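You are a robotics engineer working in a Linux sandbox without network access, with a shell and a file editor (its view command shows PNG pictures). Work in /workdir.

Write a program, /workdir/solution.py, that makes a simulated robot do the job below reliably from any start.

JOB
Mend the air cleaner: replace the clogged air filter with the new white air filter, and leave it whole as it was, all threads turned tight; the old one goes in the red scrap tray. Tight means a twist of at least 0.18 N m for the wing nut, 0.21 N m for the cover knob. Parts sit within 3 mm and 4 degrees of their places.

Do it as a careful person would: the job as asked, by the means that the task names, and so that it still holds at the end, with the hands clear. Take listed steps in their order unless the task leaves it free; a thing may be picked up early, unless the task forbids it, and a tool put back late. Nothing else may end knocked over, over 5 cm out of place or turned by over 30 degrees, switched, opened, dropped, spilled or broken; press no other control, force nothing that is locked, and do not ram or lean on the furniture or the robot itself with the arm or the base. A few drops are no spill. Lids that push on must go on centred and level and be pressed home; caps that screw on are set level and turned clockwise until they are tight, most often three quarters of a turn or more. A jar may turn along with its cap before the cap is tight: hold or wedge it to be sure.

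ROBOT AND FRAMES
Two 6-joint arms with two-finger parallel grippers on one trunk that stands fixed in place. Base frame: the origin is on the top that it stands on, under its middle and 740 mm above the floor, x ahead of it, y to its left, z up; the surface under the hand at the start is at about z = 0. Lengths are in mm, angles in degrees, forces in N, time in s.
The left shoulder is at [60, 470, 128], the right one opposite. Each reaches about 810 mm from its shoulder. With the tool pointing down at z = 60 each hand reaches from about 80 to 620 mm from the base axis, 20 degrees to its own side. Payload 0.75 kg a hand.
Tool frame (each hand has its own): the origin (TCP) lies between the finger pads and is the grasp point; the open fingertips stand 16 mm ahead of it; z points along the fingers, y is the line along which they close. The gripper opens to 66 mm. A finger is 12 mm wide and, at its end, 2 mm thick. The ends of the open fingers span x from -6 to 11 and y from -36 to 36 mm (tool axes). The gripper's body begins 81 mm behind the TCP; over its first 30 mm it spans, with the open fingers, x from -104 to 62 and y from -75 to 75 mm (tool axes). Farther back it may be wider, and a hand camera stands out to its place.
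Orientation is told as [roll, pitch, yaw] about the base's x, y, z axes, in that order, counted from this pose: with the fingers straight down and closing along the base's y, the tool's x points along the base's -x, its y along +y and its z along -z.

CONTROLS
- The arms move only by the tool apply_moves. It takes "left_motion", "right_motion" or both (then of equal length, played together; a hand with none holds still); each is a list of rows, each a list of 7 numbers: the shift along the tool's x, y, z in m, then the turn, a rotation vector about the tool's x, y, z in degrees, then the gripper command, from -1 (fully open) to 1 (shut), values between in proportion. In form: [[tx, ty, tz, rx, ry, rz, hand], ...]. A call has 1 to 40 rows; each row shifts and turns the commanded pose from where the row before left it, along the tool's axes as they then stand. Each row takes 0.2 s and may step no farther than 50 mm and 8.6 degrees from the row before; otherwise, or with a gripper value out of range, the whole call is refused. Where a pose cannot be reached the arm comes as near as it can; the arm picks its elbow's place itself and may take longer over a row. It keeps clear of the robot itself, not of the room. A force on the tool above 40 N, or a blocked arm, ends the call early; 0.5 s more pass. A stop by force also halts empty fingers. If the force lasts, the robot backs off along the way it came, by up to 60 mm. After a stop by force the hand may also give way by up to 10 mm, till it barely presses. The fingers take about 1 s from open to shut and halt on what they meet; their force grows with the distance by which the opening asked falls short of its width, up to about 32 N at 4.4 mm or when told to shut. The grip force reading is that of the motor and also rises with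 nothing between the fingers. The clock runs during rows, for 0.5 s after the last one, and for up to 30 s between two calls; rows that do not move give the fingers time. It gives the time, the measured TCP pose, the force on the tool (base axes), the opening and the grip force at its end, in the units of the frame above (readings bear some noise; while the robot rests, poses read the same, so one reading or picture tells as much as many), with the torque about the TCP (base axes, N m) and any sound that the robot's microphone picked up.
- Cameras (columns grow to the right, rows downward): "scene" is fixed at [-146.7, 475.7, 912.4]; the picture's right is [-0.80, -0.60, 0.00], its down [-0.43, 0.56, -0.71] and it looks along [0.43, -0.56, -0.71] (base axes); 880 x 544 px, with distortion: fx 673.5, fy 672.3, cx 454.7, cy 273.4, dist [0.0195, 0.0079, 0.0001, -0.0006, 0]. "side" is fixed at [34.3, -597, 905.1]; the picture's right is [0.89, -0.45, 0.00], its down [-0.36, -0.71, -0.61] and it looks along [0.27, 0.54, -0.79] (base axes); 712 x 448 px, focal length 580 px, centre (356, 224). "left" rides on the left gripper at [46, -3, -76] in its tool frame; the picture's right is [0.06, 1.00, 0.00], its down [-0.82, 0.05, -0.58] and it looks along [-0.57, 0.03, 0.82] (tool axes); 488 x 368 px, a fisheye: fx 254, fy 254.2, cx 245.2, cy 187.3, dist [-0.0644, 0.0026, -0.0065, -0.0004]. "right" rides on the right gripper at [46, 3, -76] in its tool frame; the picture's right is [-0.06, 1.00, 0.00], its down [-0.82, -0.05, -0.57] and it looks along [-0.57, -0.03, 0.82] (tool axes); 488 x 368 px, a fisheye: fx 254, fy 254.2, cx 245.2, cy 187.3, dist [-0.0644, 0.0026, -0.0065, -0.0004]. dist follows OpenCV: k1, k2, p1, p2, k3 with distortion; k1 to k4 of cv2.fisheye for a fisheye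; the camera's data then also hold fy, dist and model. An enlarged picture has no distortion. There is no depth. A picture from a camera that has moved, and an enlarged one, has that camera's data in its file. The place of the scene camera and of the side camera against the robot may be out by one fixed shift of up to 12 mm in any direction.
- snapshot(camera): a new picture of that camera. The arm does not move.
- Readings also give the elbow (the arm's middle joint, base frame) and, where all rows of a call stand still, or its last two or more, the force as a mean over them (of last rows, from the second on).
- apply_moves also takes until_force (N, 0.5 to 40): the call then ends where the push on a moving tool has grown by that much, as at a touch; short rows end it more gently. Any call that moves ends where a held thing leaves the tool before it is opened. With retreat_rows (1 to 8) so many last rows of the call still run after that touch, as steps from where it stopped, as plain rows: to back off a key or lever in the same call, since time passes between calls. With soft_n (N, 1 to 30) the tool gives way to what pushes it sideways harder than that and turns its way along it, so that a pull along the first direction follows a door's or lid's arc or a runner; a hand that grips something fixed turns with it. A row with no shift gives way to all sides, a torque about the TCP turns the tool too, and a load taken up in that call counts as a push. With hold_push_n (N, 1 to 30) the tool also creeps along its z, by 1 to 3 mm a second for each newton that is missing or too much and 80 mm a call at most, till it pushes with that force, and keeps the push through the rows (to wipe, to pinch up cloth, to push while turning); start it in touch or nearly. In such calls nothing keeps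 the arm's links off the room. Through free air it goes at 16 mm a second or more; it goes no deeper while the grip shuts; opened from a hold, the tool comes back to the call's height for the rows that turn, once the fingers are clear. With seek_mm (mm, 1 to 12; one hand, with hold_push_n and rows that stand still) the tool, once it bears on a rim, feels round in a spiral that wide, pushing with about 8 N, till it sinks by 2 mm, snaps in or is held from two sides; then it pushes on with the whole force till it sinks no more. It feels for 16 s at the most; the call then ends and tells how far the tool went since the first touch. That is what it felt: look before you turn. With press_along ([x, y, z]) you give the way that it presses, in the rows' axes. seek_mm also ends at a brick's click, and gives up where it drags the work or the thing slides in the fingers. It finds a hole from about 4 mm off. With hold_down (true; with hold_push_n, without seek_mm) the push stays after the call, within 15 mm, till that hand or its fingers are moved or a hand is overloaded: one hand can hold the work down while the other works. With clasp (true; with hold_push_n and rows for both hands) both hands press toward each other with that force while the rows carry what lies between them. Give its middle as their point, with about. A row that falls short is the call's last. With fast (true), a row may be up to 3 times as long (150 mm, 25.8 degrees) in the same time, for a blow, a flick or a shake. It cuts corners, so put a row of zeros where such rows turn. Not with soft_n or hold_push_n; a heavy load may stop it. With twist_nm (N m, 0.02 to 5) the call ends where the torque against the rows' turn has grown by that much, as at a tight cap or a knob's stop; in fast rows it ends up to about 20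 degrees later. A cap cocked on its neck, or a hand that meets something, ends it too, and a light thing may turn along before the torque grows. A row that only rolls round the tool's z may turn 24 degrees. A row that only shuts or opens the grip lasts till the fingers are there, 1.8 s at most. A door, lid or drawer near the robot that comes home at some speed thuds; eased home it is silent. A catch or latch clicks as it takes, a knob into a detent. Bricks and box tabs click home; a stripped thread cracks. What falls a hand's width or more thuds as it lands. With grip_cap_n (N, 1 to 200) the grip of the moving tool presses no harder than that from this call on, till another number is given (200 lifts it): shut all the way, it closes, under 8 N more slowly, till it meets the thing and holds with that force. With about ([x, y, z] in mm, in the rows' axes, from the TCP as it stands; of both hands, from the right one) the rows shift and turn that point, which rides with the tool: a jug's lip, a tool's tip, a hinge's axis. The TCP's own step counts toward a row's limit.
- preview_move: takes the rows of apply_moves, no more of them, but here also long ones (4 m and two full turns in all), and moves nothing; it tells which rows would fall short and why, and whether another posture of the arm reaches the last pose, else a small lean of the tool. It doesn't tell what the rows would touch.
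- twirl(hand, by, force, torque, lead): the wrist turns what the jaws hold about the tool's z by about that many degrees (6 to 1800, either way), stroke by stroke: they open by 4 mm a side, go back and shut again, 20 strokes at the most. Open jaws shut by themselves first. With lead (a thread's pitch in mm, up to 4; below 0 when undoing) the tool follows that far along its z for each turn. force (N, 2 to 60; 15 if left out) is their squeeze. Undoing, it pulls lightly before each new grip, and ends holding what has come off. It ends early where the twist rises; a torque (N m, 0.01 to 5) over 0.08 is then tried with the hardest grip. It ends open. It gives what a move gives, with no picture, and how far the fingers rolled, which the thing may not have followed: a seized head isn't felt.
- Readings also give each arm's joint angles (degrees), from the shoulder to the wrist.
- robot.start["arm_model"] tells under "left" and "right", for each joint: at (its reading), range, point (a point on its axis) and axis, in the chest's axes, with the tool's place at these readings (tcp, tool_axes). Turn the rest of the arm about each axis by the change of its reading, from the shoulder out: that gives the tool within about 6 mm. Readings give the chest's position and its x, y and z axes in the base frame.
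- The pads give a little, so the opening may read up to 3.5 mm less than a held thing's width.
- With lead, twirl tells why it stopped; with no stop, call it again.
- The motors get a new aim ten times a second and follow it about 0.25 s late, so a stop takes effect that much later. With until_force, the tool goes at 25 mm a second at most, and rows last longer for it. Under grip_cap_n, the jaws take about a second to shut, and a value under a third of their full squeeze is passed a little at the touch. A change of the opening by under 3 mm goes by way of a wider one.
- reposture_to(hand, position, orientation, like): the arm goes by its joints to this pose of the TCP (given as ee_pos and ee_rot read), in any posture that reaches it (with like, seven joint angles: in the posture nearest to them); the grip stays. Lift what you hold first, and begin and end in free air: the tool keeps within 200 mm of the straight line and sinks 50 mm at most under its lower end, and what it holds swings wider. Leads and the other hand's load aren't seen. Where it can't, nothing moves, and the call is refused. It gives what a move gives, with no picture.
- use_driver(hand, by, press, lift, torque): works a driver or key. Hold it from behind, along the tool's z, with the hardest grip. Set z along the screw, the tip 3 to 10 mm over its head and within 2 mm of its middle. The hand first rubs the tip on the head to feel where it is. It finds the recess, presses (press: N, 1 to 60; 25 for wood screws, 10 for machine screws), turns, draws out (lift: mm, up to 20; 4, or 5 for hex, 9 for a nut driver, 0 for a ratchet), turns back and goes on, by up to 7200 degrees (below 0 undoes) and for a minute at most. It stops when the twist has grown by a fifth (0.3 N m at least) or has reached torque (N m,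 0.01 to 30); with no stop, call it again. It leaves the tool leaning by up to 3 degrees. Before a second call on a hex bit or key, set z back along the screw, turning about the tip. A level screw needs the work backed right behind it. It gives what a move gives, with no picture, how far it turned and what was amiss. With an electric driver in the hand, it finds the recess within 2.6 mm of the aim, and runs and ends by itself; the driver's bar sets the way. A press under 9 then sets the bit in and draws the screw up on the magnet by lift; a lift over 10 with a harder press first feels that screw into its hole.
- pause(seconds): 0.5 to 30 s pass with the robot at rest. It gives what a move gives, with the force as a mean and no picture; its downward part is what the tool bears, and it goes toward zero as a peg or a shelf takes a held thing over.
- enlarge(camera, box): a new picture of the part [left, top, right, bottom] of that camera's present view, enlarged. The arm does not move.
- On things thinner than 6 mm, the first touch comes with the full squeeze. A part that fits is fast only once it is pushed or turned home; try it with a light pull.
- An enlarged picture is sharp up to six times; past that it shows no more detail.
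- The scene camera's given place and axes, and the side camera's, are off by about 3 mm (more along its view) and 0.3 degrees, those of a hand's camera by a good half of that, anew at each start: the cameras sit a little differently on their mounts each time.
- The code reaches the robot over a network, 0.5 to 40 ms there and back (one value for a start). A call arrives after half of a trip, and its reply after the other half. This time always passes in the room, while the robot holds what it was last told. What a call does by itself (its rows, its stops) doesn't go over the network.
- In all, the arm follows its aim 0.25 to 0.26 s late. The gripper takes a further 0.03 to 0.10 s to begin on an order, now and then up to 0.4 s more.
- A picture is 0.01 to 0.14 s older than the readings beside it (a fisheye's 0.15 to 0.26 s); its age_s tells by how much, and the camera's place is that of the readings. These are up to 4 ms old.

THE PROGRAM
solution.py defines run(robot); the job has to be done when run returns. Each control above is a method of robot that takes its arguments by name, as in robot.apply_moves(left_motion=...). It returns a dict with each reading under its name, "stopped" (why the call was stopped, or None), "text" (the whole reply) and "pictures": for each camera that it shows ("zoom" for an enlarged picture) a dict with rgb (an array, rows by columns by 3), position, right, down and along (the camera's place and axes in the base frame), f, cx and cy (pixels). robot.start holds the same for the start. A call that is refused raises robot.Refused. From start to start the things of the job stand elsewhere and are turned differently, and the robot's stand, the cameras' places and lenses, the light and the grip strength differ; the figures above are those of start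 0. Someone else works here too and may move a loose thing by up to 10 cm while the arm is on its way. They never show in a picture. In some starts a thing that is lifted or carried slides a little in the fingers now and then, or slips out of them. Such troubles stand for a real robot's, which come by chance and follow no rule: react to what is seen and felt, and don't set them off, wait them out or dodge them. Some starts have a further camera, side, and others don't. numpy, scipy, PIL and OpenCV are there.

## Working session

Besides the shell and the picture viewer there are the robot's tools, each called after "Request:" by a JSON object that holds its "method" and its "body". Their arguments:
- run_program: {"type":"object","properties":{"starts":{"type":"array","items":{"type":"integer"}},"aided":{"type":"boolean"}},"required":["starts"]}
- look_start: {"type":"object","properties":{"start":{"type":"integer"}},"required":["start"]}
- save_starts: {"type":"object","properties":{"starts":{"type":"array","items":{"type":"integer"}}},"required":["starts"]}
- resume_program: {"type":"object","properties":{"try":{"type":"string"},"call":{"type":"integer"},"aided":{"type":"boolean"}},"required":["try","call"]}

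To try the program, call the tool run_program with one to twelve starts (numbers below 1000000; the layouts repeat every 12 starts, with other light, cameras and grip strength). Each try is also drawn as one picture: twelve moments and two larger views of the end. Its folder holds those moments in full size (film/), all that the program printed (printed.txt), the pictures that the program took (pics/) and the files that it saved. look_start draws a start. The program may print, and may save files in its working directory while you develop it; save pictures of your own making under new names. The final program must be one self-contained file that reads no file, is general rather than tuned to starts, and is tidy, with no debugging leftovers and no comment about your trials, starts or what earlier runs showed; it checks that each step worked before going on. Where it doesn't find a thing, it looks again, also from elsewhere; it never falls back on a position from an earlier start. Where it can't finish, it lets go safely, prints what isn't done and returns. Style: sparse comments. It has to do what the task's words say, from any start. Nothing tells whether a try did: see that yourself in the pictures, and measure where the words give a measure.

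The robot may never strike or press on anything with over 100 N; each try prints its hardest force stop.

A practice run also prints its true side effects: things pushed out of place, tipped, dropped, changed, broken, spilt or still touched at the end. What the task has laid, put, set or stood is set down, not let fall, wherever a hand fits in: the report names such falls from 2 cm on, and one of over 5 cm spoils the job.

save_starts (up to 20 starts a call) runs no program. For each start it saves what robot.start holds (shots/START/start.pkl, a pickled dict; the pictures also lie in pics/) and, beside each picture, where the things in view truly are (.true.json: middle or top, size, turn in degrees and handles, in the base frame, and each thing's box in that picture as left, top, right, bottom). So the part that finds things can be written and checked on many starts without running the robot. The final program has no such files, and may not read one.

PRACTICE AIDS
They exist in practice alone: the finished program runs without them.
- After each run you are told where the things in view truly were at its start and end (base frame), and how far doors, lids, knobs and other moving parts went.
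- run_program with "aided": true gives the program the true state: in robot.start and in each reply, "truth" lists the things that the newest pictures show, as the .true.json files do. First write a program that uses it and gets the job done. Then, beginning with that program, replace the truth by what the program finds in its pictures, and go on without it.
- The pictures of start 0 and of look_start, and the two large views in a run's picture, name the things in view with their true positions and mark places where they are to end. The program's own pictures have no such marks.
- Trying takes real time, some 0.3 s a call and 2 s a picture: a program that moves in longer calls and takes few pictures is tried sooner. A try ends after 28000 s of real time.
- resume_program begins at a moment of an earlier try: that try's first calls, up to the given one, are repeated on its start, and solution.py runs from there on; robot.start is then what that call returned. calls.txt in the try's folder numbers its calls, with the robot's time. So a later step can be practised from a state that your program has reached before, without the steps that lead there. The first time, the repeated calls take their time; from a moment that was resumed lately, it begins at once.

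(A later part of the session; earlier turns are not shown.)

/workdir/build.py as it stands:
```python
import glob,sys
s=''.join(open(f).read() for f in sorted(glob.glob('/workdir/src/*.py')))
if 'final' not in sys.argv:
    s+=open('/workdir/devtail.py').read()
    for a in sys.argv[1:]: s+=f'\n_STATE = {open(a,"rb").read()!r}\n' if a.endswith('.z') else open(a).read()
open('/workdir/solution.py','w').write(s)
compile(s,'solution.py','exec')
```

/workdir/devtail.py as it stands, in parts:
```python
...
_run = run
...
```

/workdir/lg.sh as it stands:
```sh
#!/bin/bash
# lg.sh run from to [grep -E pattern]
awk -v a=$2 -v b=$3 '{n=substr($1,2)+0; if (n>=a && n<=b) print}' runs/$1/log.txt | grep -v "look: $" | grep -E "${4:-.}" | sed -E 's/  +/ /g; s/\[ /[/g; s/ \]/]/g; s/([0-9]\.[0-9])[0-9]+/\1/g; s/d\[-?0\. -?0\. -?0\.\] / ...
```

Request:
{"method": "run_program", "body": {"starts": [108,121,110,111,112,113,114,115,116,117,118,119], "aided": true}}

```text
start 108: the program ran to its end; ended at 36 s after 39 calls; force stops 0; side effects: none; picture: runs/021_start108/film.png
truly, at the start (base frame, mm): white air filter middle [373.0, -188.0, 25.0], turned 41.0 degrees; air cleaner cover middle [260.0, -280.0, 116.0], turned -90.0 degrees; cover knob middle [260.0, -280.0, 170.0], turned -90.0 degrees; red scrap tray top [280.0, 100.0, 4.0], turned -90.0 degrees; beige paver middle [520.0, -530.0, 12.0], turned -82.0 degrees
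truly, at the end (base frame, mm): white air filter middle [373.0, -188.0, 25.0], turned 41.0 degrees; air cleaner cover middle [260.0, -280.0, 116.0], turned -90.0 degrees; cover knob middle [260.0, -280.0, 170.0], turned -90.0 degrees; red scrap tray top [280.0, 100.0, 4.0], turned -90.0 degrees; beige paver middle [520.0, -530.0, 12.0], turned -82.0 degrees
cleaner [ 259.31 -273.36   -0.  ] tilt [0. 0.] yaw -0.1 | new [ 370.94 -182.74] | tray [286.87 100.3    0.  ] tilt [0. 0.] yaw -1.6
calls 39 t 36.0 cpu 6

start 121: the program ran to its end; ended at 43 s after 40 calls; force stops 0; side effects: none; picture: runs/021_start121/film.png
truly, at the start (base frame, mm): white air filter middle [145.0, 151.0, 25.0], turned 64.0 degrees; air cleaner cover middle [160.0, -80.0, 116.0], turned -90.0 degrees; cover knob middle [160.0, -80.0, 170.0], turned -90.0 degrees; red scrap tray top [180.0, 300.0, 4.0], turned -90.0 degrees; leaflet middle [396.0, 327.0, 133.0], turned -99.0 degrees; beige paver middle [420.0, -330.0, 12.0], turned -82.0 degrees; red scrap tray middle [180.0, 300.0, 18.0], turned -90.0 degrees
truly, at the end (base frame, mm): white air filter middle [145.0, 151.0, 25.0], turned 64.0 degrees; air cleaner cover middle [160.0, -80.0, 116.0], turned -90.0 degrees; cover knob middle [160.0, -80.0, 170.0], turned -90.0 degrees; red scrap tray top [180.0, 300.0, 4.0], turned -90.0 degrees; leaflet middle [396.0, 327.0, 133.0], turned -99.0 degrees; beige paver middle [420.0, -330.0, 12.0], turned -82.0 degrees; red scrap tray middle [180.0, 300.0, 18.0], turned -90.0 degrees
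cleaner [155.95 -65.66  -0.  ] tilt [0. 0.] yaw -0.0 | new [127.77 144.47] | tray [166.39 308.32   0.  ] tilt [0. 0.] yaw 0.2
calls 40 t 42.9 cpu 12

start 110: the program ran to its end; ended at 37 s after 31 calls; force stops 0; side effects: none; picture: runs/021_start110/film.png
truly, at the start (base frame, mm): white air filter middle [200.0, -84.0, 25.0], turned 0.0 degrees; air cleaner cover middle [10.0, -130.0, 116.0], turned -90.0 degrees; cover knob middle [10.0, -130.0, 170.0], turned -90.0 degrees; red scrap tray top [30.0, 250.0, 4.0], turned -90.0 degrees; leaflet middle [380.0, 286.0, 133.0], turned -80.0 degrees; beige paver middle [270.0, -380.0, 12.0], turned -82.0 degrees
truly, at the end (base frame, mm): white air filter middle [200.0, -84.0, 25.0], turned 0.0 degrees; air cleaner cover middle [10.0, -130.0, 116.0], turned -90.0 degrees; cover knob middle [10.0, -130.0, 170.0], turned -90.0 degrees; red scrap tray top [30.0, 250.0, 4.0], turned -90.0 degrees; leaflet middle [380.0, 286.0, 133.0], turned -80.0 degrees; beige paver middle [270.0, -380.0, 12.0], turned -82.0 degrees
cleaner [   5.52 -120.83   -0.  ] tilt [0. 0.] yaw -0.1 | new [192.79 -77.53] | tray [ 18.62 256.13  -0.  ] tilt [0. 0.] yaw 0.5
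calls 31 t 37.1 cpu 12

start 111: the program ran to its end; ended at 34 s after 31 calls; force stops 0; side effects: none; picture: runs/021_start111/film.png
truly, at the start (base frame, mm): white air filter middle [309.0, 57.0, 25.0], turned 31.0 degrees; air cleaner cover middle [160.0, 20.0, 116.0], turned -90.0 degrees; cover knob middle [160.0, 20.0, 170.0], turned -90.0 degrees; red scrap tray top [231.0, 233.0, 4.0], turned -127.0 degrees; red scrap tray middle [231.0, 233.0, 18.0], turned -127.0 degrees; beige paver middle [420.0, -230.0, 12.0], turned -82.0 degrees; leaflet middle [537.0, 439.0, 133.0], turned -79.0 degrees
truly, at the end (base frame, mm): white air filter middle [309.0, 57.0, 25.0], turned 31.0 degrees; air cleaner cover middle [160.0, 20.0, 116.0], turned -90.0 degrees; cover knob middle [160.0, 20.0, 170.0], turned -90.0 degrees; red scrap tray top [231.0, 233.0, 4.0], turned -127.0 degrees; leaflet middle [537.0, 439.0, 133.0], turned -79.0 degrees; red scrap tray middle [231.0, 233.0, 18.0], turned -127.0 degrees; beige paver middle [420.0, -230.0, 12.0], turned -82.0 degrees
cleaner [159.02  21.14  -0.  ] tilt [0. 0.] yaw -0.2 | new [306.96  56.67] | tray [228.51 232.56   0.  ] tilt [0. 0.] yaw 143.0
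calls 31 t 33.7 cpu 9

start 112: the program ran to its end; ended at 33 s after 30 calls; force stops 0; side effects: none; picture: runs/021_start112/film.png
truly, at the start (base frame, mm): white air filter middle [378.0, -284.0, 25.0], turned -173.0 degrees; air cleaner cover middle [260.0, -280.0, 116.0], turned -90.0 degrees; cover knob middle [260.0, -280.0, 170.0], turned -90.0 degrees; red scrap tray top [280.0, 100.0, 4.0], turned -90.0 degrees; beige paver middle [520.0, -530.0, 12.0], turned -82.0 degrees
truly, at the end (base frame, mm): white air filter middle [378.0, -284.0, 25.0], turned -173.0 degrees; air cleaner cover middle [260.0, -280.0, 116.0], turned -90.0 degrees; cover knob middle [260.0, -280.0, 170.0], turned -90.0 degrees; red scrap tray top [280.0, 100.0, 4.0], turned -90.0 degrees; beige paver middle [520.0, -530.0, 12.0], turned -82.0 degrees
cleaner [ 257.03 -270.94    0.  ] tilt [0. 0.] yaw 0.2 | new [ 376.61 -274.23] | tray [271.47  97.82   0.  ] tilt [0. 0.] yaw 0.2
calls 30 t 32.9 cpu 11

start 113: the program ran to its end; ended at 38 s after 31 calls; force stops 0; side effects: none; picture: runs/021_start113/film.png
truly, at the start (base frame, mm): white air filter middle [140.0, -186.0, 25.0], turned -53.0 degrees; air cleaner cover middle [10.0, -180.0, 116.0], turned -90.0 degrees; cover knob middle [10.0, -180.0, 170.0], turned -90.0 degrees; red scrap tray top [30.0, 200.0, 4.0], turned -90.0 degrees; leaflet middle [361.0, 276.0, 133.0], turned -71.0 degrees; beige paver middle [270.0, -430.0, 12.0], turned -82.0 degrees
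truly, at the end (base frame, mm): white air filter middle [140.0, -186.0, 25.0], turned -53.0 degrees; air cleaner cover middle [10.0, -180.0, 116.0], turned -90.0 degrees; cover knob middle [10.0, -180.0, 170.0], turned -90.0 degrees; red scrap tray top [30.0, 200.0, 4.0], turned -90.0 degrees; leaflet middle [361.0, 276.0, 133.0], turned -71.0 degrees; beige paver middle [270.0, -430.0, 12.0], turned -82.0 degrees
cleaner [  10.2  -169.99   -0.  ] tilt [0. 0.] yaw -0.4 | new [ 143.04 -173.8 ] | tray [ 29.84 207.35  -0.  ] tilt [0. 0.] yaw -0.1
calls 31 t 38.2 cpu 12

start 114: the program ran to its end; ended at 37 s after 31 calls; force stops 0; side effects: none; picture: runs/021_start114/film.png
truly, at the start (base frame, mm): white air filter middle [365.0, 59.0, 25.0], turned -73.0 degrees; air cleaner cover middle [260.0, 20.0, 116.0], turned -90.0 degrees; cover knob middle [260.0, 20.0, 170.0], turned -90.0 degrees; red scrap tray top [280.0, 400.0, 4.0], turned -90.0 degrees; red scrap tray middle [280.0, 400.0, 18.0], turned -90.0 degrees; leaflet middle [535.0, 420.0, 133.0], turned -84.0 degrees
truly, at the end (base frame, mm): white air filter middle [365.0, 59.0, 25.0], turned -73.0 degrees; air cleaner cover middle [260.0, 20.0, 116.0], turned -90.0 degrees; cover knob middle [260.0, 20.0, 170.0], turned -90.0 degrees; red scrap tray top [280.0, 400.0, 4.0], turned -90.0 degrees; red scrap tray middle [280.0, 400.0, 18.0], turned -90.0 degrees; leaflet middle [535.0, 420.0, 133.0], turned -84.0 degrees
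cleaner [260.93  29.85  -0.  ] tilt [0. 0.] yaw -0.2 | new [362.97  65.69] | tray [273.42 401.48   0.  ] tilt [0. 0.] yaw -0.2
calls 31 t 37.2 cpu 12

start 115: the program ran to its end; ended at 32 s after 31 calls; force stops 0; side effects: none; picture: runs/021_start115/film.png
truly, at the start (base frame, mm): white air filter middle [224.0, 143.0, 25.0], turned -121.0 degrees; air cleaner cover middle [260.0, 20.0, 116.0], turned -90.0 degrees; cover knob middle [260.0, 20.0, 170.0], turned -90.0 degrees; red scrap tray top [280.0, 400.0, 4.0], turned -90.0 degrees; red scrap tray middle [280.0, 400.0, 18.0], turned -90.0 degrees; leaflet middle [652.0, 398.0, 133.0], turned -104.0 degrees; beige paver middle [520.0, -230.0, 12.0], turned -82.0 degrees
truly, at the end (base frame, mm): white air filter middle [224.0, 143.0, 25.0], turned -121.0 degrees; air cleaner cover middle [260.0, 20.0, 116.0], turned -90.0 degrees; cover knob middle [260.0, 20.0, 170.0], turned -90.0 degrees; red scrap tray top [280.0, 400.0, 4.0], turned -90.0 degrees; red scrap tray middle [280.0, 400.0, 18.0], turned -90.0 degrees; leaflet middle [652.0, 398.0, 133.0], turned -104.0 degrees
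cleaner [263.53  23.81  -0.  ] tilt [0. 0.] yaw -0.5 | new [223.61 142.78] | tray [277.19 396.1    0.  ] tilt [0. 0.] yaw -0.3
calls 31 t 31.9 cpu 7

start 116: the program ran to its end; ended at 38 s after 31 calls; force stops 0; side effects: none; picture: runs/021_start116/film.png
truly, at the start (base frame, mm): white air filter middle [106.0, -30.0, 25.0], turned -89.0 degrees; air cleaner cover middle [60.0, -180.0, 116.0], turned -90.0 degrees; cover knob middle [60.0, -180.0, 170.0], turned -90.0 degrees; red scrap tray top [80.0, 200.0, 4.0], turned -90.0 degrees; beige paver middle [320.0, -430.0, 12.0], turned -82.0 degrees; leaflet middle [325.0, 172.0, 133.0], turned -97.0 degrees
truly, at the end (base frame, mm): white air filter middle [106.0, -30.0, 25.0], turned -89.0 degrees; air cleaner cover middle [60.0, -180.0, 116.0], turned -90.0 degrees; cover knob middle [60.0, -180.0, 170.0], turned -90.0 degrees; red scrap tray top [80.0, 200.0, 4.0], turned -90.0 degrees; beige paver middle [320.0, -430.0, 12.0], turned -82.0 degrees; leaflet middle [325.0, 172.0, 133.0], turned -97.0 degrees
cleaner [  66.46 -176.93   -0.  ] tilt [0. 0.] yaw -0.0 | new [122.83 -18.12] | tray [ 75.6  194.62   0.  ] tilt [0. 0.] yaw 0.1
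calls 31 t 38.0 cpu 13

start 117: the program ran to its end; ended at 30 s after 31 calls; force stops 0; side effects: none; picture: runs/021_start117/film.png
truly, at the start (base frame, mm): white air filter middle [92.0, -21.0, 25.0], turned -82.0 degrees; air cleaner cover middle [110.0, -180.0, 116.0], turned -90.0 degrees; cover knob middle [110.0, -180.0, 170.0], turned -90.0 degrees; red scrap tray top [130.0, 200.0, 4.0], turned -90.0 degrees; leaflet middle [367.0, 328.0, 133.0], turned -75.0 degrees; beige paver middle [370.0, -430.0, 12.0], turned -82.0 degrees; red scrap tray middle [130.0, 200.0, 18.0], turned -90.0 degrees
truly, at the end (base frame, mm): white air filter middle [92.0, -21.0, 25.0], turned -82.0 degrees; air cleaner cover middle [110.0, -180.0, 116.0], turned -90.0 degrees; cover knob middle [110.0, -180.0, 170.0], turned -90.0 degrees; red scrap tray top [130.0, 200.0, 4.0], turned -90.0 degrees; leaflet middle [367.0, 328.0, 133.0], turned -75.0 degrees; beige paver middle [370.0, -430.0, 12.0], turned -82.0 degrees; red scrap tray middle [130.0, 200.0, 18.0], turned -90.0 degrees
cleaner [ 111.51 -177.04   -0.  ] tilt [0. 0.] yaw -0.3 | new [ 97.26 -11.81] | tray [122.47 187.68   0.  ] tilt [0. 0.] yaw -0.7
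calls 31 t 29.9 cpu 7

start 118: the program ran to its end; ended at 32 s after 31 calls; force stops 0; side effects: none; picture: runs/021_start118/film.png
truly, at the start (base frame, mm): white air filter middle [298.0, 228.0, 25.0], turned -70.0 degrees; air cleaner cover middle [260.0, 20.0, 116.0], turned -90.0 degrees; cover knob middle [260.0, 20.0, 170.0], turned -90.0 degrees; red scrap tray top [280.0, 400.0, 4.0], turned -90.0 degrees; red scrap tray middle [280.0, 400.0, 18.0], turned -90.0 degrees; leaflet middle [582.0, 396.0, 133.0], turned -103.0 degrees; beige paver middle [520.0, -230.0, 12.0], turned -82.0 degrees
truly, at the end (base frame, mm): white air filter middle [298.0, 228.0, 25.0], turned -70.0 degrees; air cleaner cover middle [260.0, 20.0, 116.0], turned -90.0 degrees; cover knob middle [260.0, 20.0, 170.0], turned -90.0 degrees; red scrap tray top [280.0, 400.0, 4.0], turned -90.0 degrees; red scrap tray middle [280.0, 400.0, 18.0], turned -90.0 degrees; leaflet middle [582.0, 396.0, 133.0], turned -103.0 degrees
cleaner [267.75  27.59  -0.  ] tilt [0. 0.] yaw -0.1 | new [299.42 231.  ] | tray [275.11 396.66   0.  ] tilt [0. 0.] yaw 0.0
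calls 31 t 32.0 cpu 7

start 119: the program ran to its end; ended at 33 s after 31 calls; force stops 0; side effects: none; picture: runs/021_start119/film.png
truly, at the start (base frame, mm): white air filter middle [367.0, 60.0, 25.0], turned 100.0 degrees; air cleaner cover middle [260.0, -80.0, 116.0], turned -90.0 degrees; cover knob middle [260.0, -80.0, 170.0], turned -90.0 degrees; red scrap tray top [280.0, 300.0, 4.0], turned -90.0 degrees; red scrap tray middle [280.0, 300.0, 18.0], turned -90.0 degrees
truly, at the end (base frame, mm): white air filter middle [367.0, 60.0, 25.0], turned 100.0 degrees; air cleaner cover middle [260.0, -80.0, 116.0], turned -90.0 degrees; cover knob middle [260.0, -80.0, 170.0], turned -90.0 degrees; red scrap tray top [280.0, 300.0, 4.0], turned -90.0 degrees; red scrap tray middle [280.0, 300.0, 18.0], turned -90.0 degrees; beige paver middle [520.0, -330.0, 12.0], turned -82.0 degrees
cleaner [270.66 -94.56  -0.  ] tilt [0. 0.] yaw 0.1 | new [373.94  57.28] | tray [276.93 308.51   0.  ] tilt [0. 0.] yaw 0.5
calls 31 t 33.2 cpu 9
```

```bash
cd /workdir && cat > ex_noside_full.py <<'EOF'

def experiment(robot):
    robot.start = {**robot.start, "pictures": {k: v for k, v in robot.start["pictures"].items() if k != "side"}}
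    _run(robot)
EOF
python3 build.py ex_noside_full.py
```

```text
(no output)
```

Request:
{"method": "run_program", "body": {"starts": [108,120,127,129,130,115,116,111,112,121,110,131], "aided": true}}

```text
start 108: the program ran to its end; ended at 1184 s after 832 calls; force stops 0; side effects: none; picture: runs/022_start108/film.png
truly, at the start (base frame, mm): white air filter middle [373.0, -188.0, 25.0], turned 41.0 degrees; air cleaner cover middle [260.0, -280.0, 116.0], turned -90.0 degrees; cover knob middle [260.0, -280.0, 170.0], turned -90.0 degrees; red scrap tray top [280.0, 100.0, 4.0], turned -90.0 degrees; beige paver middle [520.0, -530.0, 12.0], turned -82.0 degrees
truly, at the end (base frame, mm): white air filter middle [260.0, -280.0, 97.0], turned 97.0 degrees; air cleaner cover middle [261.0, -280.0, 116.0], turned -95.0 degrees; cover knob middle [260.0, -280.0, 170.0], turned 60.0 degrees; clogged air filter middle [283.0, 103.0, 29.0], turned -117.0 degrees; red scrap tray top [280.0, 100.0, 4.0], turned -90.0 degrees; beige paver middle [520.0, -530.0, 12.0], turned -82.0 degrees
new filter: 1.3 mm off its seat
filter plate: 1.5 mm off its seat
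wing nut: 1.3 mm off its seat, tight at 0.34 N m
cover: 1.5 mm off its seat
cover knob: 1.2 mm off its seat, tight at 0.40 N m
calls 832 t 1184.4 cpu 25

start 120: the program ran to its end; ended at 1116 s after 784 calls; force stops 0; side effects: none; picture: runs/022_start120/film.png
truly, at the start (base frame, mm): white air filter middle [373.0, -188.0, 25.0], turned 41.0 degrees; air cleaner cover middle [260.0, -280.0, 116.0], turned -90.0 degrees; cover knob middle [260.0, -280.0, 170.0], turned -90.0 degrees; red scrap tray top [280.0, 100.0, 4.0], turned -90.0 degrees; beige paver middle [520.0, -530.0, 12.0], turned -82.0 degrees
truly, at the end (base frame, mm): white air filter middle [260.0, -280.0, 97.0], turned 67.0 degrees; air cleaner cover middle [260.0, -280.0, 116.0], turned -99.0 degrees; cover knob middle [260.0, -280.0, 170.0], turned 60.0 degrees; clogged air filter middle [283.0, 100.0, 29.0], turned 102.0 degrees; red scrap tray top [280.0, 100.0, 4.0], turned -90.0 degrees; beige paver middle [520.0, -530.0, 12.0], turned -82.0 degrees
new filter: 0.9 mm off its seat
filter plate: 0.9 mm off its seat
wing nut: 0.4 mm off its seat, tight at 0.36 N m
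cover: 0.6 mm off its seat
cover knob: 1.3 mm off its seat, tight at 0.42 N m
calls 784 t 1116.5 cpu 26

start 127: the program ran to its end; ended at 1252 s after 857 calls; force stops 0; side effects: none; picture: runs/022_start127/film.png
truly, at the start (base frame, mm): white air filter middle [224.0, 143.0, 25.0], turned -121.0 degrees; air cleaner cover middle [260.0, 20.0, 116.0], turned -90.0 degrees; cover knob middle [260.0, 20.0, 170.0], turned -90.0 degrees; red scrap tray top [280.0, 400.0, 4.0], turned -90.0 degrees; red scrap tray middle [280.0, 400.0, 18.0], turned -90.0 degrees; leaflet middle [652.0, 398.0, 133.0], turned -104.0 degrees; beige paver middle [520.0, -230.0, 12.0], turned -82.0 degrees
truly, at the end (base frame, mm): white air filter middle [260.0, 20.0, 97.0], turned -4.0 degrees; air cleaner cover middle [259.0, 21.0, 116.0], turned -91.0 degrees; cover knob middle [260.0, 20.0, 170.0], turned 60.0 degrees; clogged air filter middle [275.0, 398.0, 29.0], turned 149.0 degrees; red scrap tray top [280.0, 400.0, 4.0], turned -90.0 degrees; red scrap tray middle [280.0, 400.0, 18.0], turned -90.0 degrees; leaflet middle [652.0, 398.0, 133.0], turned -104.0 degrees; beige paver middle [520.0, -230.0, 12.0], turned -82.0 degrees
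new filter: 1.0 mm off its seat
filter plate: 1.1 mm off its seat
wing nut: 0.9 mm off its seat, tight at 0.37 N m
cover: 1.6 mm off its seat
cover knob: 1.1 mm off its seat, tight at 0.42 N m
calls 857 t 1251.5 cpu 25

start 129: the program ran to its end; ended at 1124 s after 815 calls; force stops 0; side effects: none; picture: runs/022_start129/film.png
truly, at the start (base frame, mm): white air filter middle [92.0, -21.0, 25.0], turned -82.0 degrees; air cleaner cover middle [110.0, -180.0, 116.0], turned -90.0 degrees; cover knob middle [110.0, -180.0, 170.0], turned -90.0 degrees; red scrap tray top [130.0, 200.0, 4.0], turned -90.0 degrees; leaflet middle [367.0, 327.0, 133.0], turned -75.0 degrees; beige paver middle [370.0, -430.0, 12.0], turned -82.0 degrees; red scrap tray middle [130.0, 200.0, 18.0], turned -90.0 degrees
truly, at the end (base frame, mm): white air filter middle [110.0, -180.0, 97.0], turned 18.0 degrees; air cleaner cover middle [110.0, -181.0, 116.0], turned -87.0 degrees; cover knob middle [110.0, -180.0, 170.0], turned 0.0 degrees; clogged air filter middle [134.0, 198.0, 29.0], turned 92.0 degrees; red scrap tray top [130.0, 200.0, 4.0], turned -90.0 degrees; leaflet middle [367.0, 327.0, 133.0], turned -75.0 degrees; beige paver middle [370.0, -430.0, 12.0], turned -82.0 degrees
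new filter: 0.8 mm off its seat
Trying again: the filter plate slipped
filter plate: 0.8 mm off its seat
wing nut: 0.5 mm off its seat, tight at 0.35 N m
cover: 0.6 mm off its seat
cover knob: 1.0 mm off its seat, tight at 0.42 N m
calls 815 t 1123.7 cpu 25

start 130: the program ran to its end; ended at 1225 s after 873 calls; force stops 0; side effects: none; picture: runs/022_start130/film.png
truly, at the start (base frame, mm): white air filter middle [298.0, 228.0, 25.0], turned -70.0 degrees; air cleaner cover middle [260.0, 20.0, 116.0], turned -90.0 degrees; cover knob middle [260.0, 20.0, 170.0], turned -90.0 degrees; red scrap tray top [280.0, 400.0, 4.0], turned -90.0 degrees; red scrap tray middle [280.0, 400.0, 18.0], turned -90.0 degrees; leaflet middle [582.0, 396.0, 133.0], turned -103.0 degrees; beige paver middle [520.0, -230.0, 12.0], turned -82.0 degrees
truly, at the end (base frame, mm): white air filter middle [260.0, 20.0, 97.0], turned 68.0 degrees; air cleaner cover middle [259.0, 21.0, 116.0], turned -90.0 degrees; cover knob middle [260.0, 20.0, 170.0], turned 73.0 degrees; clogged air filter middle [277.0, 396.0, 29.0], turned 139.0 degrees; red scrap tray top [280.0, 400.0, 4.0], turned -90.0 degrees; red scrap tray middle [280.0, 400.0, 18.0], turned -90.0 degrees; leaflet middle [582.0, 396.0, 133.0], turned -103.0 degrees
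new filter: 1.6 mm off its seat
filter plate: 1.4 mm off its seat
wing nut: 1.3 mm off its seat, tight at 0.38 N m
cover: 1.6 mm off its seat
cover knob: 0.9 mm off its seat, tight at 0.45 N m
calls 873 t 1225.4 cpu 24

start 115: the program ran to its end; ended at 1302 s after 916 calls; force stops 0; side effects: none; picture: runs/022_start115/film.png
truly, at the start (base frame, mm): white air filter middle [224.0, 143.0, 25.0], turned -121.0 degrees; air cleaner cover middle [260.0, 20.0, 116.0], turned -90.0 degrees; cover knob middle [260.0, 20.0, 170.0], turned -90.0 degrees; red scrap tray top [280.0, 400.0, 4.0], turned -90.0 degrees; red scrap tray middle [280.0, 400.0, 18.0], turned -90.0 degrees; leaflet middle [652.0, 398.0, 133.0], turned -104.0 degrees; beige paver middle [520.0, -230.0, 12.0], turned -82.0 degrees
truly, at the end (base frame, mm): white air filter middle [260.0, 20.0, 97.0], turned -156.0 degrees; air cleaner cover middle [259.0, 20.0, 116.0], turned -106.0 degrees; cover knob middle [260.0, 20.0, 170.0], turned 61.0 degrees; clogged air filter middle [277.0, 398.0, 29.0], turned 140.0 degrees; red scrap tray top [280.0, 400.0, 4.0], turned -90.0 degrees; red scrap tray middle [280.0, 400.0, 18.0], turned -90.0 degrees; leaflet middle [652.0, 398.0, 133.0], turned -104.0 degrees
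new filter: 0.8 mm off its seat
filter plate: 0.9 mm off its seat
wing nut: 0.8 mm off its seat, tight at 0.35 N m
Trying again: the cover does not go onto the stud
cover: 0.8 mm off its seat
cover knob: 0.9 mm off its seat, tight at 0.42 N m
calls 916 t 1301.6 cpu 22

start 116: the program ran to its end; ended at 1235 s after 871 calls; force stops 0; side effects: none; picture: runs/022_start116/film.png
truly, at the start (base frame, mm): white air filter middle [106.0, -30.0, 25.0], turned -89.0 degrees; air cleaner cover middle [60.0, -180.0, 116.0], turned -90.0 degrees; cover knob middle [60.0, -180.0, 170.0], turned -90.0 degrees; red scrap tray top [80.0, 200.0, 4.0], turned -90.0 degrees; beige paver middle [320.0, -430.0, 12.0], turned -82.0 degrees; leaflet middle [325.0, 172.0, 133.0], turned -97.0 degrees
truly, at the end (base frame, mm): white air filter middle [61.0, -180.0, 97.0], turned 44.0 degrees; air cleaner cover middle [60.0, -180.0, 116.0], turned -88.0 degrees; cover knob middle [60.0, -180.0, 170.0], turned 59.0 degrees; clogged air filter middle [96.0, 206.0, 29.0], turned -158.0 degrees; red scrap tray top [80.0, 200.0, 4.0], turned -90.0 degrees; beige paver middle [320.0, -430.0, 12.0], turned -82.0 degrees; leaflet middle [325.0, 172.0, 133.0], turned -97.0 degrees
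new filter: 1.2 mm off its seat
filter plate: 1.0 mm off its seat
wing nut: 0.3 mm off its seat, tight at 0.34 N m
cover: 0.5 mm off its seat
cover knob: 0.8 mm off its seat, tight at 0.49 N m
calls 871 t 1235.1 cpu 30

start 111: the program ran to its end; ended at 1579 s after 1104 calls; force stops 0; side effects: none; picture: runs/022_start111/film.png
truly, at the start (base frame, mm): white air filter middle [309.0, 57.0, 25.0], turned 31.0 degrees; air cleaner cover middle [160.0, 20.0, 116.0], turned -90.0 degrees; cover knob middle [160.0, 20.0, 170.0], turned -90.0 degrees; red scrap tray top [231.0, 233.0, 4.0], turned -127.0 degrees; red scrap tray middle [231.0, 233.0, 18.0], turned -127.0 degrees; beige paver middle [420.0, -230.0, 12.0], turned -82.0 degrees; leaflet middle [537.0, 439.0, 133.0], turned -79.0 degrees
truly, at the end (base frame, mm): white air filter middle [160.0, 20.0, 97.0], turned 47.0 degrees; air cleaner cover middle [159.0, 20.0, 116.0], turned -94.0 degrees; cover knob middle [160.0, 20.0, 170.0], turned 62.0 degrees; clogged air filter middle [228.0, 231.0, 29.0], turned -70.0 degrees; red scrap tray top [231.0, 233.0, 4.0], turned -127.0 degrees; leaflet middle [537.0, 439.0, 133.0], turned -79.0 degrees; red scrap tray middle [231.0, 233.0, 18.0], turned -127.0 degrees; beige paver middle [420.0, -230.0, 12.0], turned -82.0 degrees
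Trying again: the new filter does not go onto the stud
Trying again: the new filter does not go onto the stud
Trying again: the new filter does not go onto the stud
Trying again: the new filter does not go onto the stud
Trying again: the new filter slipped
new filter: 1.3 mm off its seat
filter plate: 1.1 mm off its seat
wing nut: 0.5 mm off its seat, tight at 0.36 N m
cover: 1.5 mm off its seat
cover knob: 1.0 mm off its seat, tight at 0.46 N m
calls 1104 t 1579.1 cpu 38

start 112: the program ran to its end; ended at 1099 s after 775 calls; force stops 0; side effects: none; picture: runs/022_start112/film.png
truly, at the start (base frame, mm): white air filter middle [378.0, -284.0, 25.0], turned -173.0 degrees; air cleaner cover middle [260.0, -280.0, 116.0], turned -90.0 degrees; cover knob middle [260.0, -280.0, 170.0], turned -90.0 degrees; red scrap tray top [280.0, 100.0, 4.0], turned -90.0 degrees; beige paver middle [520.0, -530.0, 12.0], turned -82.0 degrees
truly, at the end (base frame, mm): white air filter middle [260.0, -280.0, 97.0], turned -50.0 degrees; air cleaner cover middle [260.0, -281.0, 116.0], turned -75.0 degrees; cover knob middle [260.0, -280.0, 170.0], turned 59.0 degrees; clogged air filter middle [288.0, 102.0, 29.0], turned -140.0 degrees; red scrap tray top [280.0, 100.0, 4.0], turned -90.0 degrees; beige paver middle [520.0, -530.0, 12.0], turned -82.0 degrees
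new filter: 1.0 mm off its seat
filter plate: 0.6 mm off its seat
wing nut: 0.4 mm off its seat, tight at 0.40 N m
cover: 0.8 mm off its seat
cover knob: 1.1 mm off its seat, tight at 0.44 N m
calls 775 t 1099.3 cpu 26

start 121: the program ran to its end; ended at 1293 s after 923 calls; force stops 0; side effects: none; picture: runs/022_start121/film.png
truly, at the start (base frame, mm): white air filter middle [145.0, 151.0, 25.0], turned 64.0 degrees; air cleaner cover middle [160.0, -80.0, 116.0], turned -90.0 degrees; cover knob middle [160.0, -80.0, 170.0], turned -90.0 degrees; red scrap tray top [180.0, 300.0, 4.0], turned -90.0 degrees; leaflet middle [396.0, 327.0, 133.0], turned -99.0 degrees; beige paver middle [420.0, -330.0, 12.0], turned -82.0 degrees; red scrap tray middle [180.0, 300.0, 18.0], turned -90.0 degrees
truly, at the end (base frame, mm): white air filter middle [160.0, -80.0, 97.0], turned -40.0 degrees; air cleaner cover middle [160.0, -81.0, 116.0], turned -90.0 degrees; cover knob middle [160.0, -80.0, 170.0], turned 1.0 degrees; clogged air filter middle [171.0, 294.0, 29.0], turned 79.0 degrees; red scrap tray top [180.0, 300.0, 4.0], turned -90.0 degrees; leaflet middle [396.0, 327.0, 133.0], turned -99.0 degrees; beige paver middle [420.0, -330.0, 12.0], turned -82.0 degrees; red scrap tray middle [180.0, 300.0, 18.0], turned -90.0 degrees
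Trying again: the fingers did not get round the new filter
new filter: 1.0 mm off its seat
filter plate: 0.9 mm off its seat
wing nut: 0.5 mm off its seat, tight at 0.38 N m
cover: 1.1 mm off its seat
cover knob: 1.2 mm off its seat, tight at 0.39 N m
calls 923 t 1293.1 cpu 30

start 110: the program ran to its end; ended at 1166 s after 823 calls; force stops 0; side effects: none; picture: runs/022_start110/film.png
truly, at the start (base frame, mm): white air filter middle [200.0, -84.0, 25.0], turned 0.0 degrees; air cleaner cover middle [10.0, -130.0, 116.0], turned -90.0 degrees; cover knob middle [10.0, -130.0, 170.0], turned -90.0 degrees; red scrap tray top [30.0, 250.0, 4.0], turned -90.0 degrees; leaflet middle [380.0, 286.0, 133.0], turned -80.0 degrees; beige paver middle [270.0, -380.0, 12.0], turned -82.0 degrees
truly, at the end (base frame, mm): white air filter middle [10.0, -130.0, 97.0], turned 28.0 degrees; air cleaner cover middle [10.0, -131.0, 116.0], turned -90.0 degrees; cover knob middle [10.0, -130.0, 170.0], turned 60.0 degrees; clogged air filter middle [28.0, 246.0, 29.0], turned 76.0 degrees; red scrap tray top [30.0, 250.0, 4.0], turned -90.0 degrees; leaflet middle [380.0, 286.0, 133.0], turned -80.0 degrees; beige paver middle [270.0, -380.0, 12.0], turned -82.0 degrees
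new filter: 0.7 mm off its seat
filter plate: 0.7 mm off its seat
wing nut: 0.7 mm off its seat, tight at 0.35 N m
cover: 1.0 mm off its seat
cover knob: 1.0 mm off its seat, tight at 0.38 N m
calls 823 t 1166.0 cpu 28

start 131: the program ran to its end; ended at 1265 s after 891 calls; force stops 0; side effects: none; picture: runs/022_start131/film.png
truly, at the start (base frame, mm): white air filter middle [367.0, 60.0, 25.0], turned 100.0 degrees; air cleaner cover middle [260.0, -80.0, 116.0], turned -90.0 degrees; cover knob middle [260.0, -80.0, 170.0], turned -90.0 degrees; red scrap tray top [280.0, 300.0, 4.0], turned -90.0 degrees; red scrap tray middle [280.0, 300.0, 18.0], turned -90.0 degrees
truly, at the end (base frame, mm): white air filter middle [260.0, -80.0, 97.0], turned 43.0 degrees; air cleaner cover middle [260.0, -81.0, 116.0], turned -103.0 degrees; cover knob middle [260.0, -80.0, 170.0], turned 46.0 degrees; clogged air filter middle [279.0, 304.0, 29.0], turned -111.0 degrees; red scrap tray top [280.0, 300.0, 4.0], turned -90.0 degrees; red scrap tray middle [280.0, 300.0, 18.0], turned -90.0 degrees; beige paver middle [520.0, -330.0, 12.0], turned -82.0 degrees
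new filter: 0.8 mm off its seat
filter plate: 0.4 mm off its seat
wing nut: 0.6 mm off its seat, tight at 0.38 N m
cover: 0.7 mm off its seat
cover knob: 0.8 mm off its seat, tight at 0.40 N m
calls 891 t 1264.8 cpu 23
```

```bash
cd /workdir; grep "PRINT Trying" runs/022_start1{11,15,21,29}/log.txt | cut -c1-150; n=$(grep -m1 "> put_on new filter" runs/022_start111/log.txt | sed -E 's/^\[([0-9]+).*/\1/'); W=190 ./lg.sh 022_start111 $((n-3)) $((n+42))
```

```text
runs/022_start111/log.txt:[441 630] PRINT Trying again: the new filter does not go onto the stud
runs/022_start111/log.txt:[523 745] PRINT Trying again: the new filter does not go onto the stud
runs/022_start111/log.txt:[595 846] PRINT Trying again: the new filter does not go onto the stud
runs/022_start111/log.txt:[645 924] PRINT Trying again: the new filter does not go onto the stud
runs/022_start111/log.txt:[683 975] PRINT Trying again: the new filter slipped
runs/022_start115/log.txt:[697 993] PRINT Trying again: the cover does not go onto the stud
runs/022_start121/log.txt:[450 622] PRINT Trying again: the fingers did not get round the new filter
runs/022_start129/log.txt:[449 612] PRINT Trying again: the filter plate slipped
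[392 551] l 7 d[-0.6 -1.9 27.3] {'until_force': np.float64(8.0)} p[313.6,58.8,50.4] q6 76.5 F[1.2,-1.4,3.1] T4 w66.1 
[393 552] l 3 d[-0.1 -0.5 7.0] {'until_force': np.float64(8.0)} p[313.9,58.3,43.5] q6 76.5 F[1.6,-1.5,3.2] T5 w66.1 
[393 552] feel: False z 45.4
[394 554] l 1 p[314.2,58.6,42.5] q6 76.6 F[1.6,-2.2,7.7] T-2 w51.0 
[395 555] l 3 d[0.4 1.4 -19.9] p[310.4,64.7,43.8] q6 76.5 F[0.2,-0.1,-4.8] T-6 w51.0 
[395 555] > put_on new filter
[396 558] l 10 d[5.3 15.9 -241.1] p[301.7,73.7,298.3] q6 76.8 F[-5.7,10.4,-9.0] T-4 w51.0 
[397 558] l 2 r-37 p[301.4,73.4,297.2] q6 113.2 F[-5.2,9.3,-7.9] T-1 w51.0 
[398 560] l 6 d[126.5 74.5 2.0] r18 p[157.3,30.9,295.4] q6 113.9 F[-2.3,11.4,-8.5] T2 w51.0 
[399 561] l 3 d[0.6 -4.4 59.2] p[161.1,24.4,227.1] q6 114.0 F[2.6,-12.7,3.9] T2 w51.0 
[401 562] look: in hand [2.6 0.6 42.8] tilt [0.7 -0.2] yaw -165.0 q74 (wide) TRUE [155.0,18.0] foot 184.0 yaw 48.0 tilt 1
[401 562] observe: err [-5.2 -5.3 2.1 -1.5 -0.6 -4.2] q93 held [-5.1 -2.2 186.1] tilt [-0.2 -1.3] yaw 17.7
[402 564] l 5 d[-0.5 3.3 18.8] p[161.6,30.9,209.3] q6 113.8 F[3.6,-11.8,2.9] T-2 w51.0 
[403 566] l 6 d[-2.4 -4.4 -11.2] p[165.5,28.4,224.8] q6 113.3 F[1.6,-7.9,3.3] T-2 w51.0 
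[404 568] l 5 d[-0.3 -0.9 3.1] p[167.5,27.9,222.8] q6 113.0 F[1.4,-6.3,3.9] T0 w51.0 
[405 569] l 5 d[0.5 0.1 1.8] p[166.7,28.8,222.3] q6 113.1 F[2.5,-4.9,3.5] T2 w51.0 
[406 571] l 5 d[0.4 -0.6 1.4] p[166.0,28.6,224.0] q6 113.1 F[0.4,-1.5,2.2] T-1 w51.0 
[407 572] l 5 d[-0.0 -0.8 2.5] p[166.5,27.9,222.7] q6 113.1 F[-0.5,-2.8,3.9] T-1 w51.0 
[407 572] approach: miss [0.0 -0.0 -2.4 0.3 0.0 -0.0] lag [-1.9 -0.8 -7.1 2.2 2.4 -0.7]
[409 573] look: in hand [2.6 0.6 42.9] tilt [0.7 -0.2] yaw -164.8 q73 (wide) TRUE [161.0,21.0] foot 180.0 yaw 48.0 tilt 0
[409 573] observe: err [-4.6 -5.0 1.9 -1.6 -0.7 -4.2] q91 held [0.4 0.1 181.4] tilt [-0.0 0.2] yaw 17.4
[410 579] l 25 d[0.4 -8.8 119.1] {'until_force': np.float64(5.0)} p[168.7,24.2,123.5] q6 113.0 F[-2.0,4.5,-2.5] T0 w51.0 STOP22 the force on the tool changed by as much as was asked
[411 580] l 6 d[0.0 -1.5 20.5] {'until_force': np.float64(5.0)} p[168.8,24.1,123.4] q6 112.9 F[-1.3,2.3,-0.8] T0 w51.0 STOP3 the force on the tool changed by as much as was asked
[411 580] feel: True z 125.3 foot 82.4
[412 581] l 4 d[0.1 7.3 -94.9] p[165.3,26.9,206.2] q6 113.2 F[0.2,-0.6,-4.6] T0 w51.0 
[413 583] l 5 d[0.0 -0.4 4.9] p[166.7,25.3,207.5] q6 113.1 F[2.4,-12.1,2.9] T1 w51.0 
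[414 584] l 6 d[-0.9 3.4 -12.7] p[165.7,27.3,219.2] q6 113.7 F[3.0,-13.2,4.3] T-4 w51.0 
[415 586] l 5 d[-0.3 0.1 -0.8] p[167.6,27.6,219.7] q6 113.5 F[2.8,-12.8,2.0] T1 w51.0 
[416 587] l 5 d[0.8 0.6 -0.4] p[166.4,27.9,220.8] q6 113.4 F[3.1,-12.9,3.8] T0 w51.0 
[416 587] approach: miss [-0.3 -0.3 -0.3 0.2 -0.0 -0.0] lag [-3.7 1.4 7.0 1.0 2.3 -0.7]
[418 588] look: in hand [2.6 0.7 42.9] tilt [0.7 -0.2] yaw -163.8 q73 (wide) TRUE [161.0,21.0] foot 179.0 yaw 48.0 tilt 1
[418 588] observe: err [-4.8 -5.1 2.2 -1.5 -0.7 -4.1] q90 held [0.0 0.1 180.1] tilt [0.0 0.3] yaw 16.7
[419 594] l 25 d[-0.8 -7.0 119.2] {'until_force': np.float64(5.0)} p[167.8,24.1,123.6] q6 113.4 F[0.2,0.7,-0.7] T1 w51.0 STOP24 the force on the tool changed by as much as was asked
[420 596] l 6 d[-0.1 -1.3 22.2] {'until_force': np.float64(5.0)} p[167.5,25.7,123.9] q6 113.4 F[-1.3,5.5,-3.1] T1 w51.0 STOP3 the force on the tool changed by as much as was asked
[420 596] feel: True z 126.2 foot 83.3
[421 597] l 5 d[0.8 6.4 -108.8] r-1 p[163.8,28.7,221.2] q6 114.1 F[-0.3,0.9,-4.2] T-1 w51.0 
[422 598] l 5 d[-0.0 -0.3 4.9] p[164.7,27.6,222.0] q6 114.0 F[3.0,-11.3,3.2] T0 w51.0 
[423 600] l 5 d[-1.2 -0.9 1.8] p[166.4,28.2,221.0] q6 114.6 F[2.9,-11.2,3.7] T-1 w51.0 
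[424 602] l 5 d[0.3 -0.2 0.6] p[165.6,27.9,221.0] q6 114.8 F[3.4,-10.4,3.6] T-7 w51.0 
[425 603] l 5 d[-0.2 -0.4 0.5] p[166.1,27.6,222.1] q6 114.1 F[2.9,-7.9,3.1] T-3 w51.0 
[426 605] l 5 d[-0.0 -0.0 1.3] p[166.8,27.9,220.3] q6 114.1 F[3.1,-10.3,3.4] T-4 w51.0 
[426 605] approach: miss [-0.6 -0.1 -0.1 0.2 0.0 0.1] lag [-2.3 1.0 2.4 1.6 2.2 -0.4]
[428 606] look: in hand [2.6 0.7 42.8] tilt [0.6 -0.2] yaw -163.3 q74 (wide) TRUE [161.0,21.0] foot 178.0 yaw 49.0 tilt 0
[428 606] observe: err [-4.8 -4.9 1.9 -1.6 -0.7 -4.2] q90 held [0.5 0.2 179.3] tilt [-0.0 0.2] yaw 16.9
[429 611] l 25 d[0.0 -7.8 119.2] {'until_force': np.float64(5.0)} p[167.3,26.1,123.6] q6 114.1 F[-3.2,8.3,-1.7] T-1 w51.0 STOP23 the force on the tool changed by as much as was asked
[430 612] l 6 d[0.0 -1.5 22.8] {'until_force': np.float64(5.0)} p[168.1,26.3,123.6] q6 114.0 F[-0.9,5.6,-1.2] T0 w51.0 STOP3 the force on the tool changed by as much as was asked
[430 612] feel: True z 125.6 foot 82.7
[431 614] l 5 d[0.3 7.1 -104.1] r-1 p[164.5,29.3,217.2] q6 115.3 F[0.8,0.9,-4.9] T3 w51.0 
[432 616] l 5 d[0.0 -0.3 4.9] p[165.8,27.4,220.1] q6 115.2 F[2.0,-9.1,3.8] T2 w51.0 
[433 617] l 5 d[-0.4 -0.0 -0.3] p[166.9,28.2,219.7] q6 114.8 F[3.3,-10.0,4.2] T-2 w51.0 
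[434 618] l 5 d[0.5 0.0 -0.4] p[166.9,27.7,221.7] q6 114.5 F[2.3,-9.8,4.3] T0 w51.0 
[435 620] l 5 d[0.3 0.2 0.9] p[167.0,27.5,219.5] q6 115.1 F[1.5,-10.0,3.5] T2 w51.0 
[436 622] l 5 d[0.3 0.4 -0.6] p[166.2,27.1,221.2] q6 114.7 F[1.8,-8.3,3.6] T-1 w51.0 
[436 622] approach: miss [0.0 0.5 -0.7 0.1 -0.0 0.2] lag [-3.4 1.3 2.4 1.4 2.4 -0.5]
```

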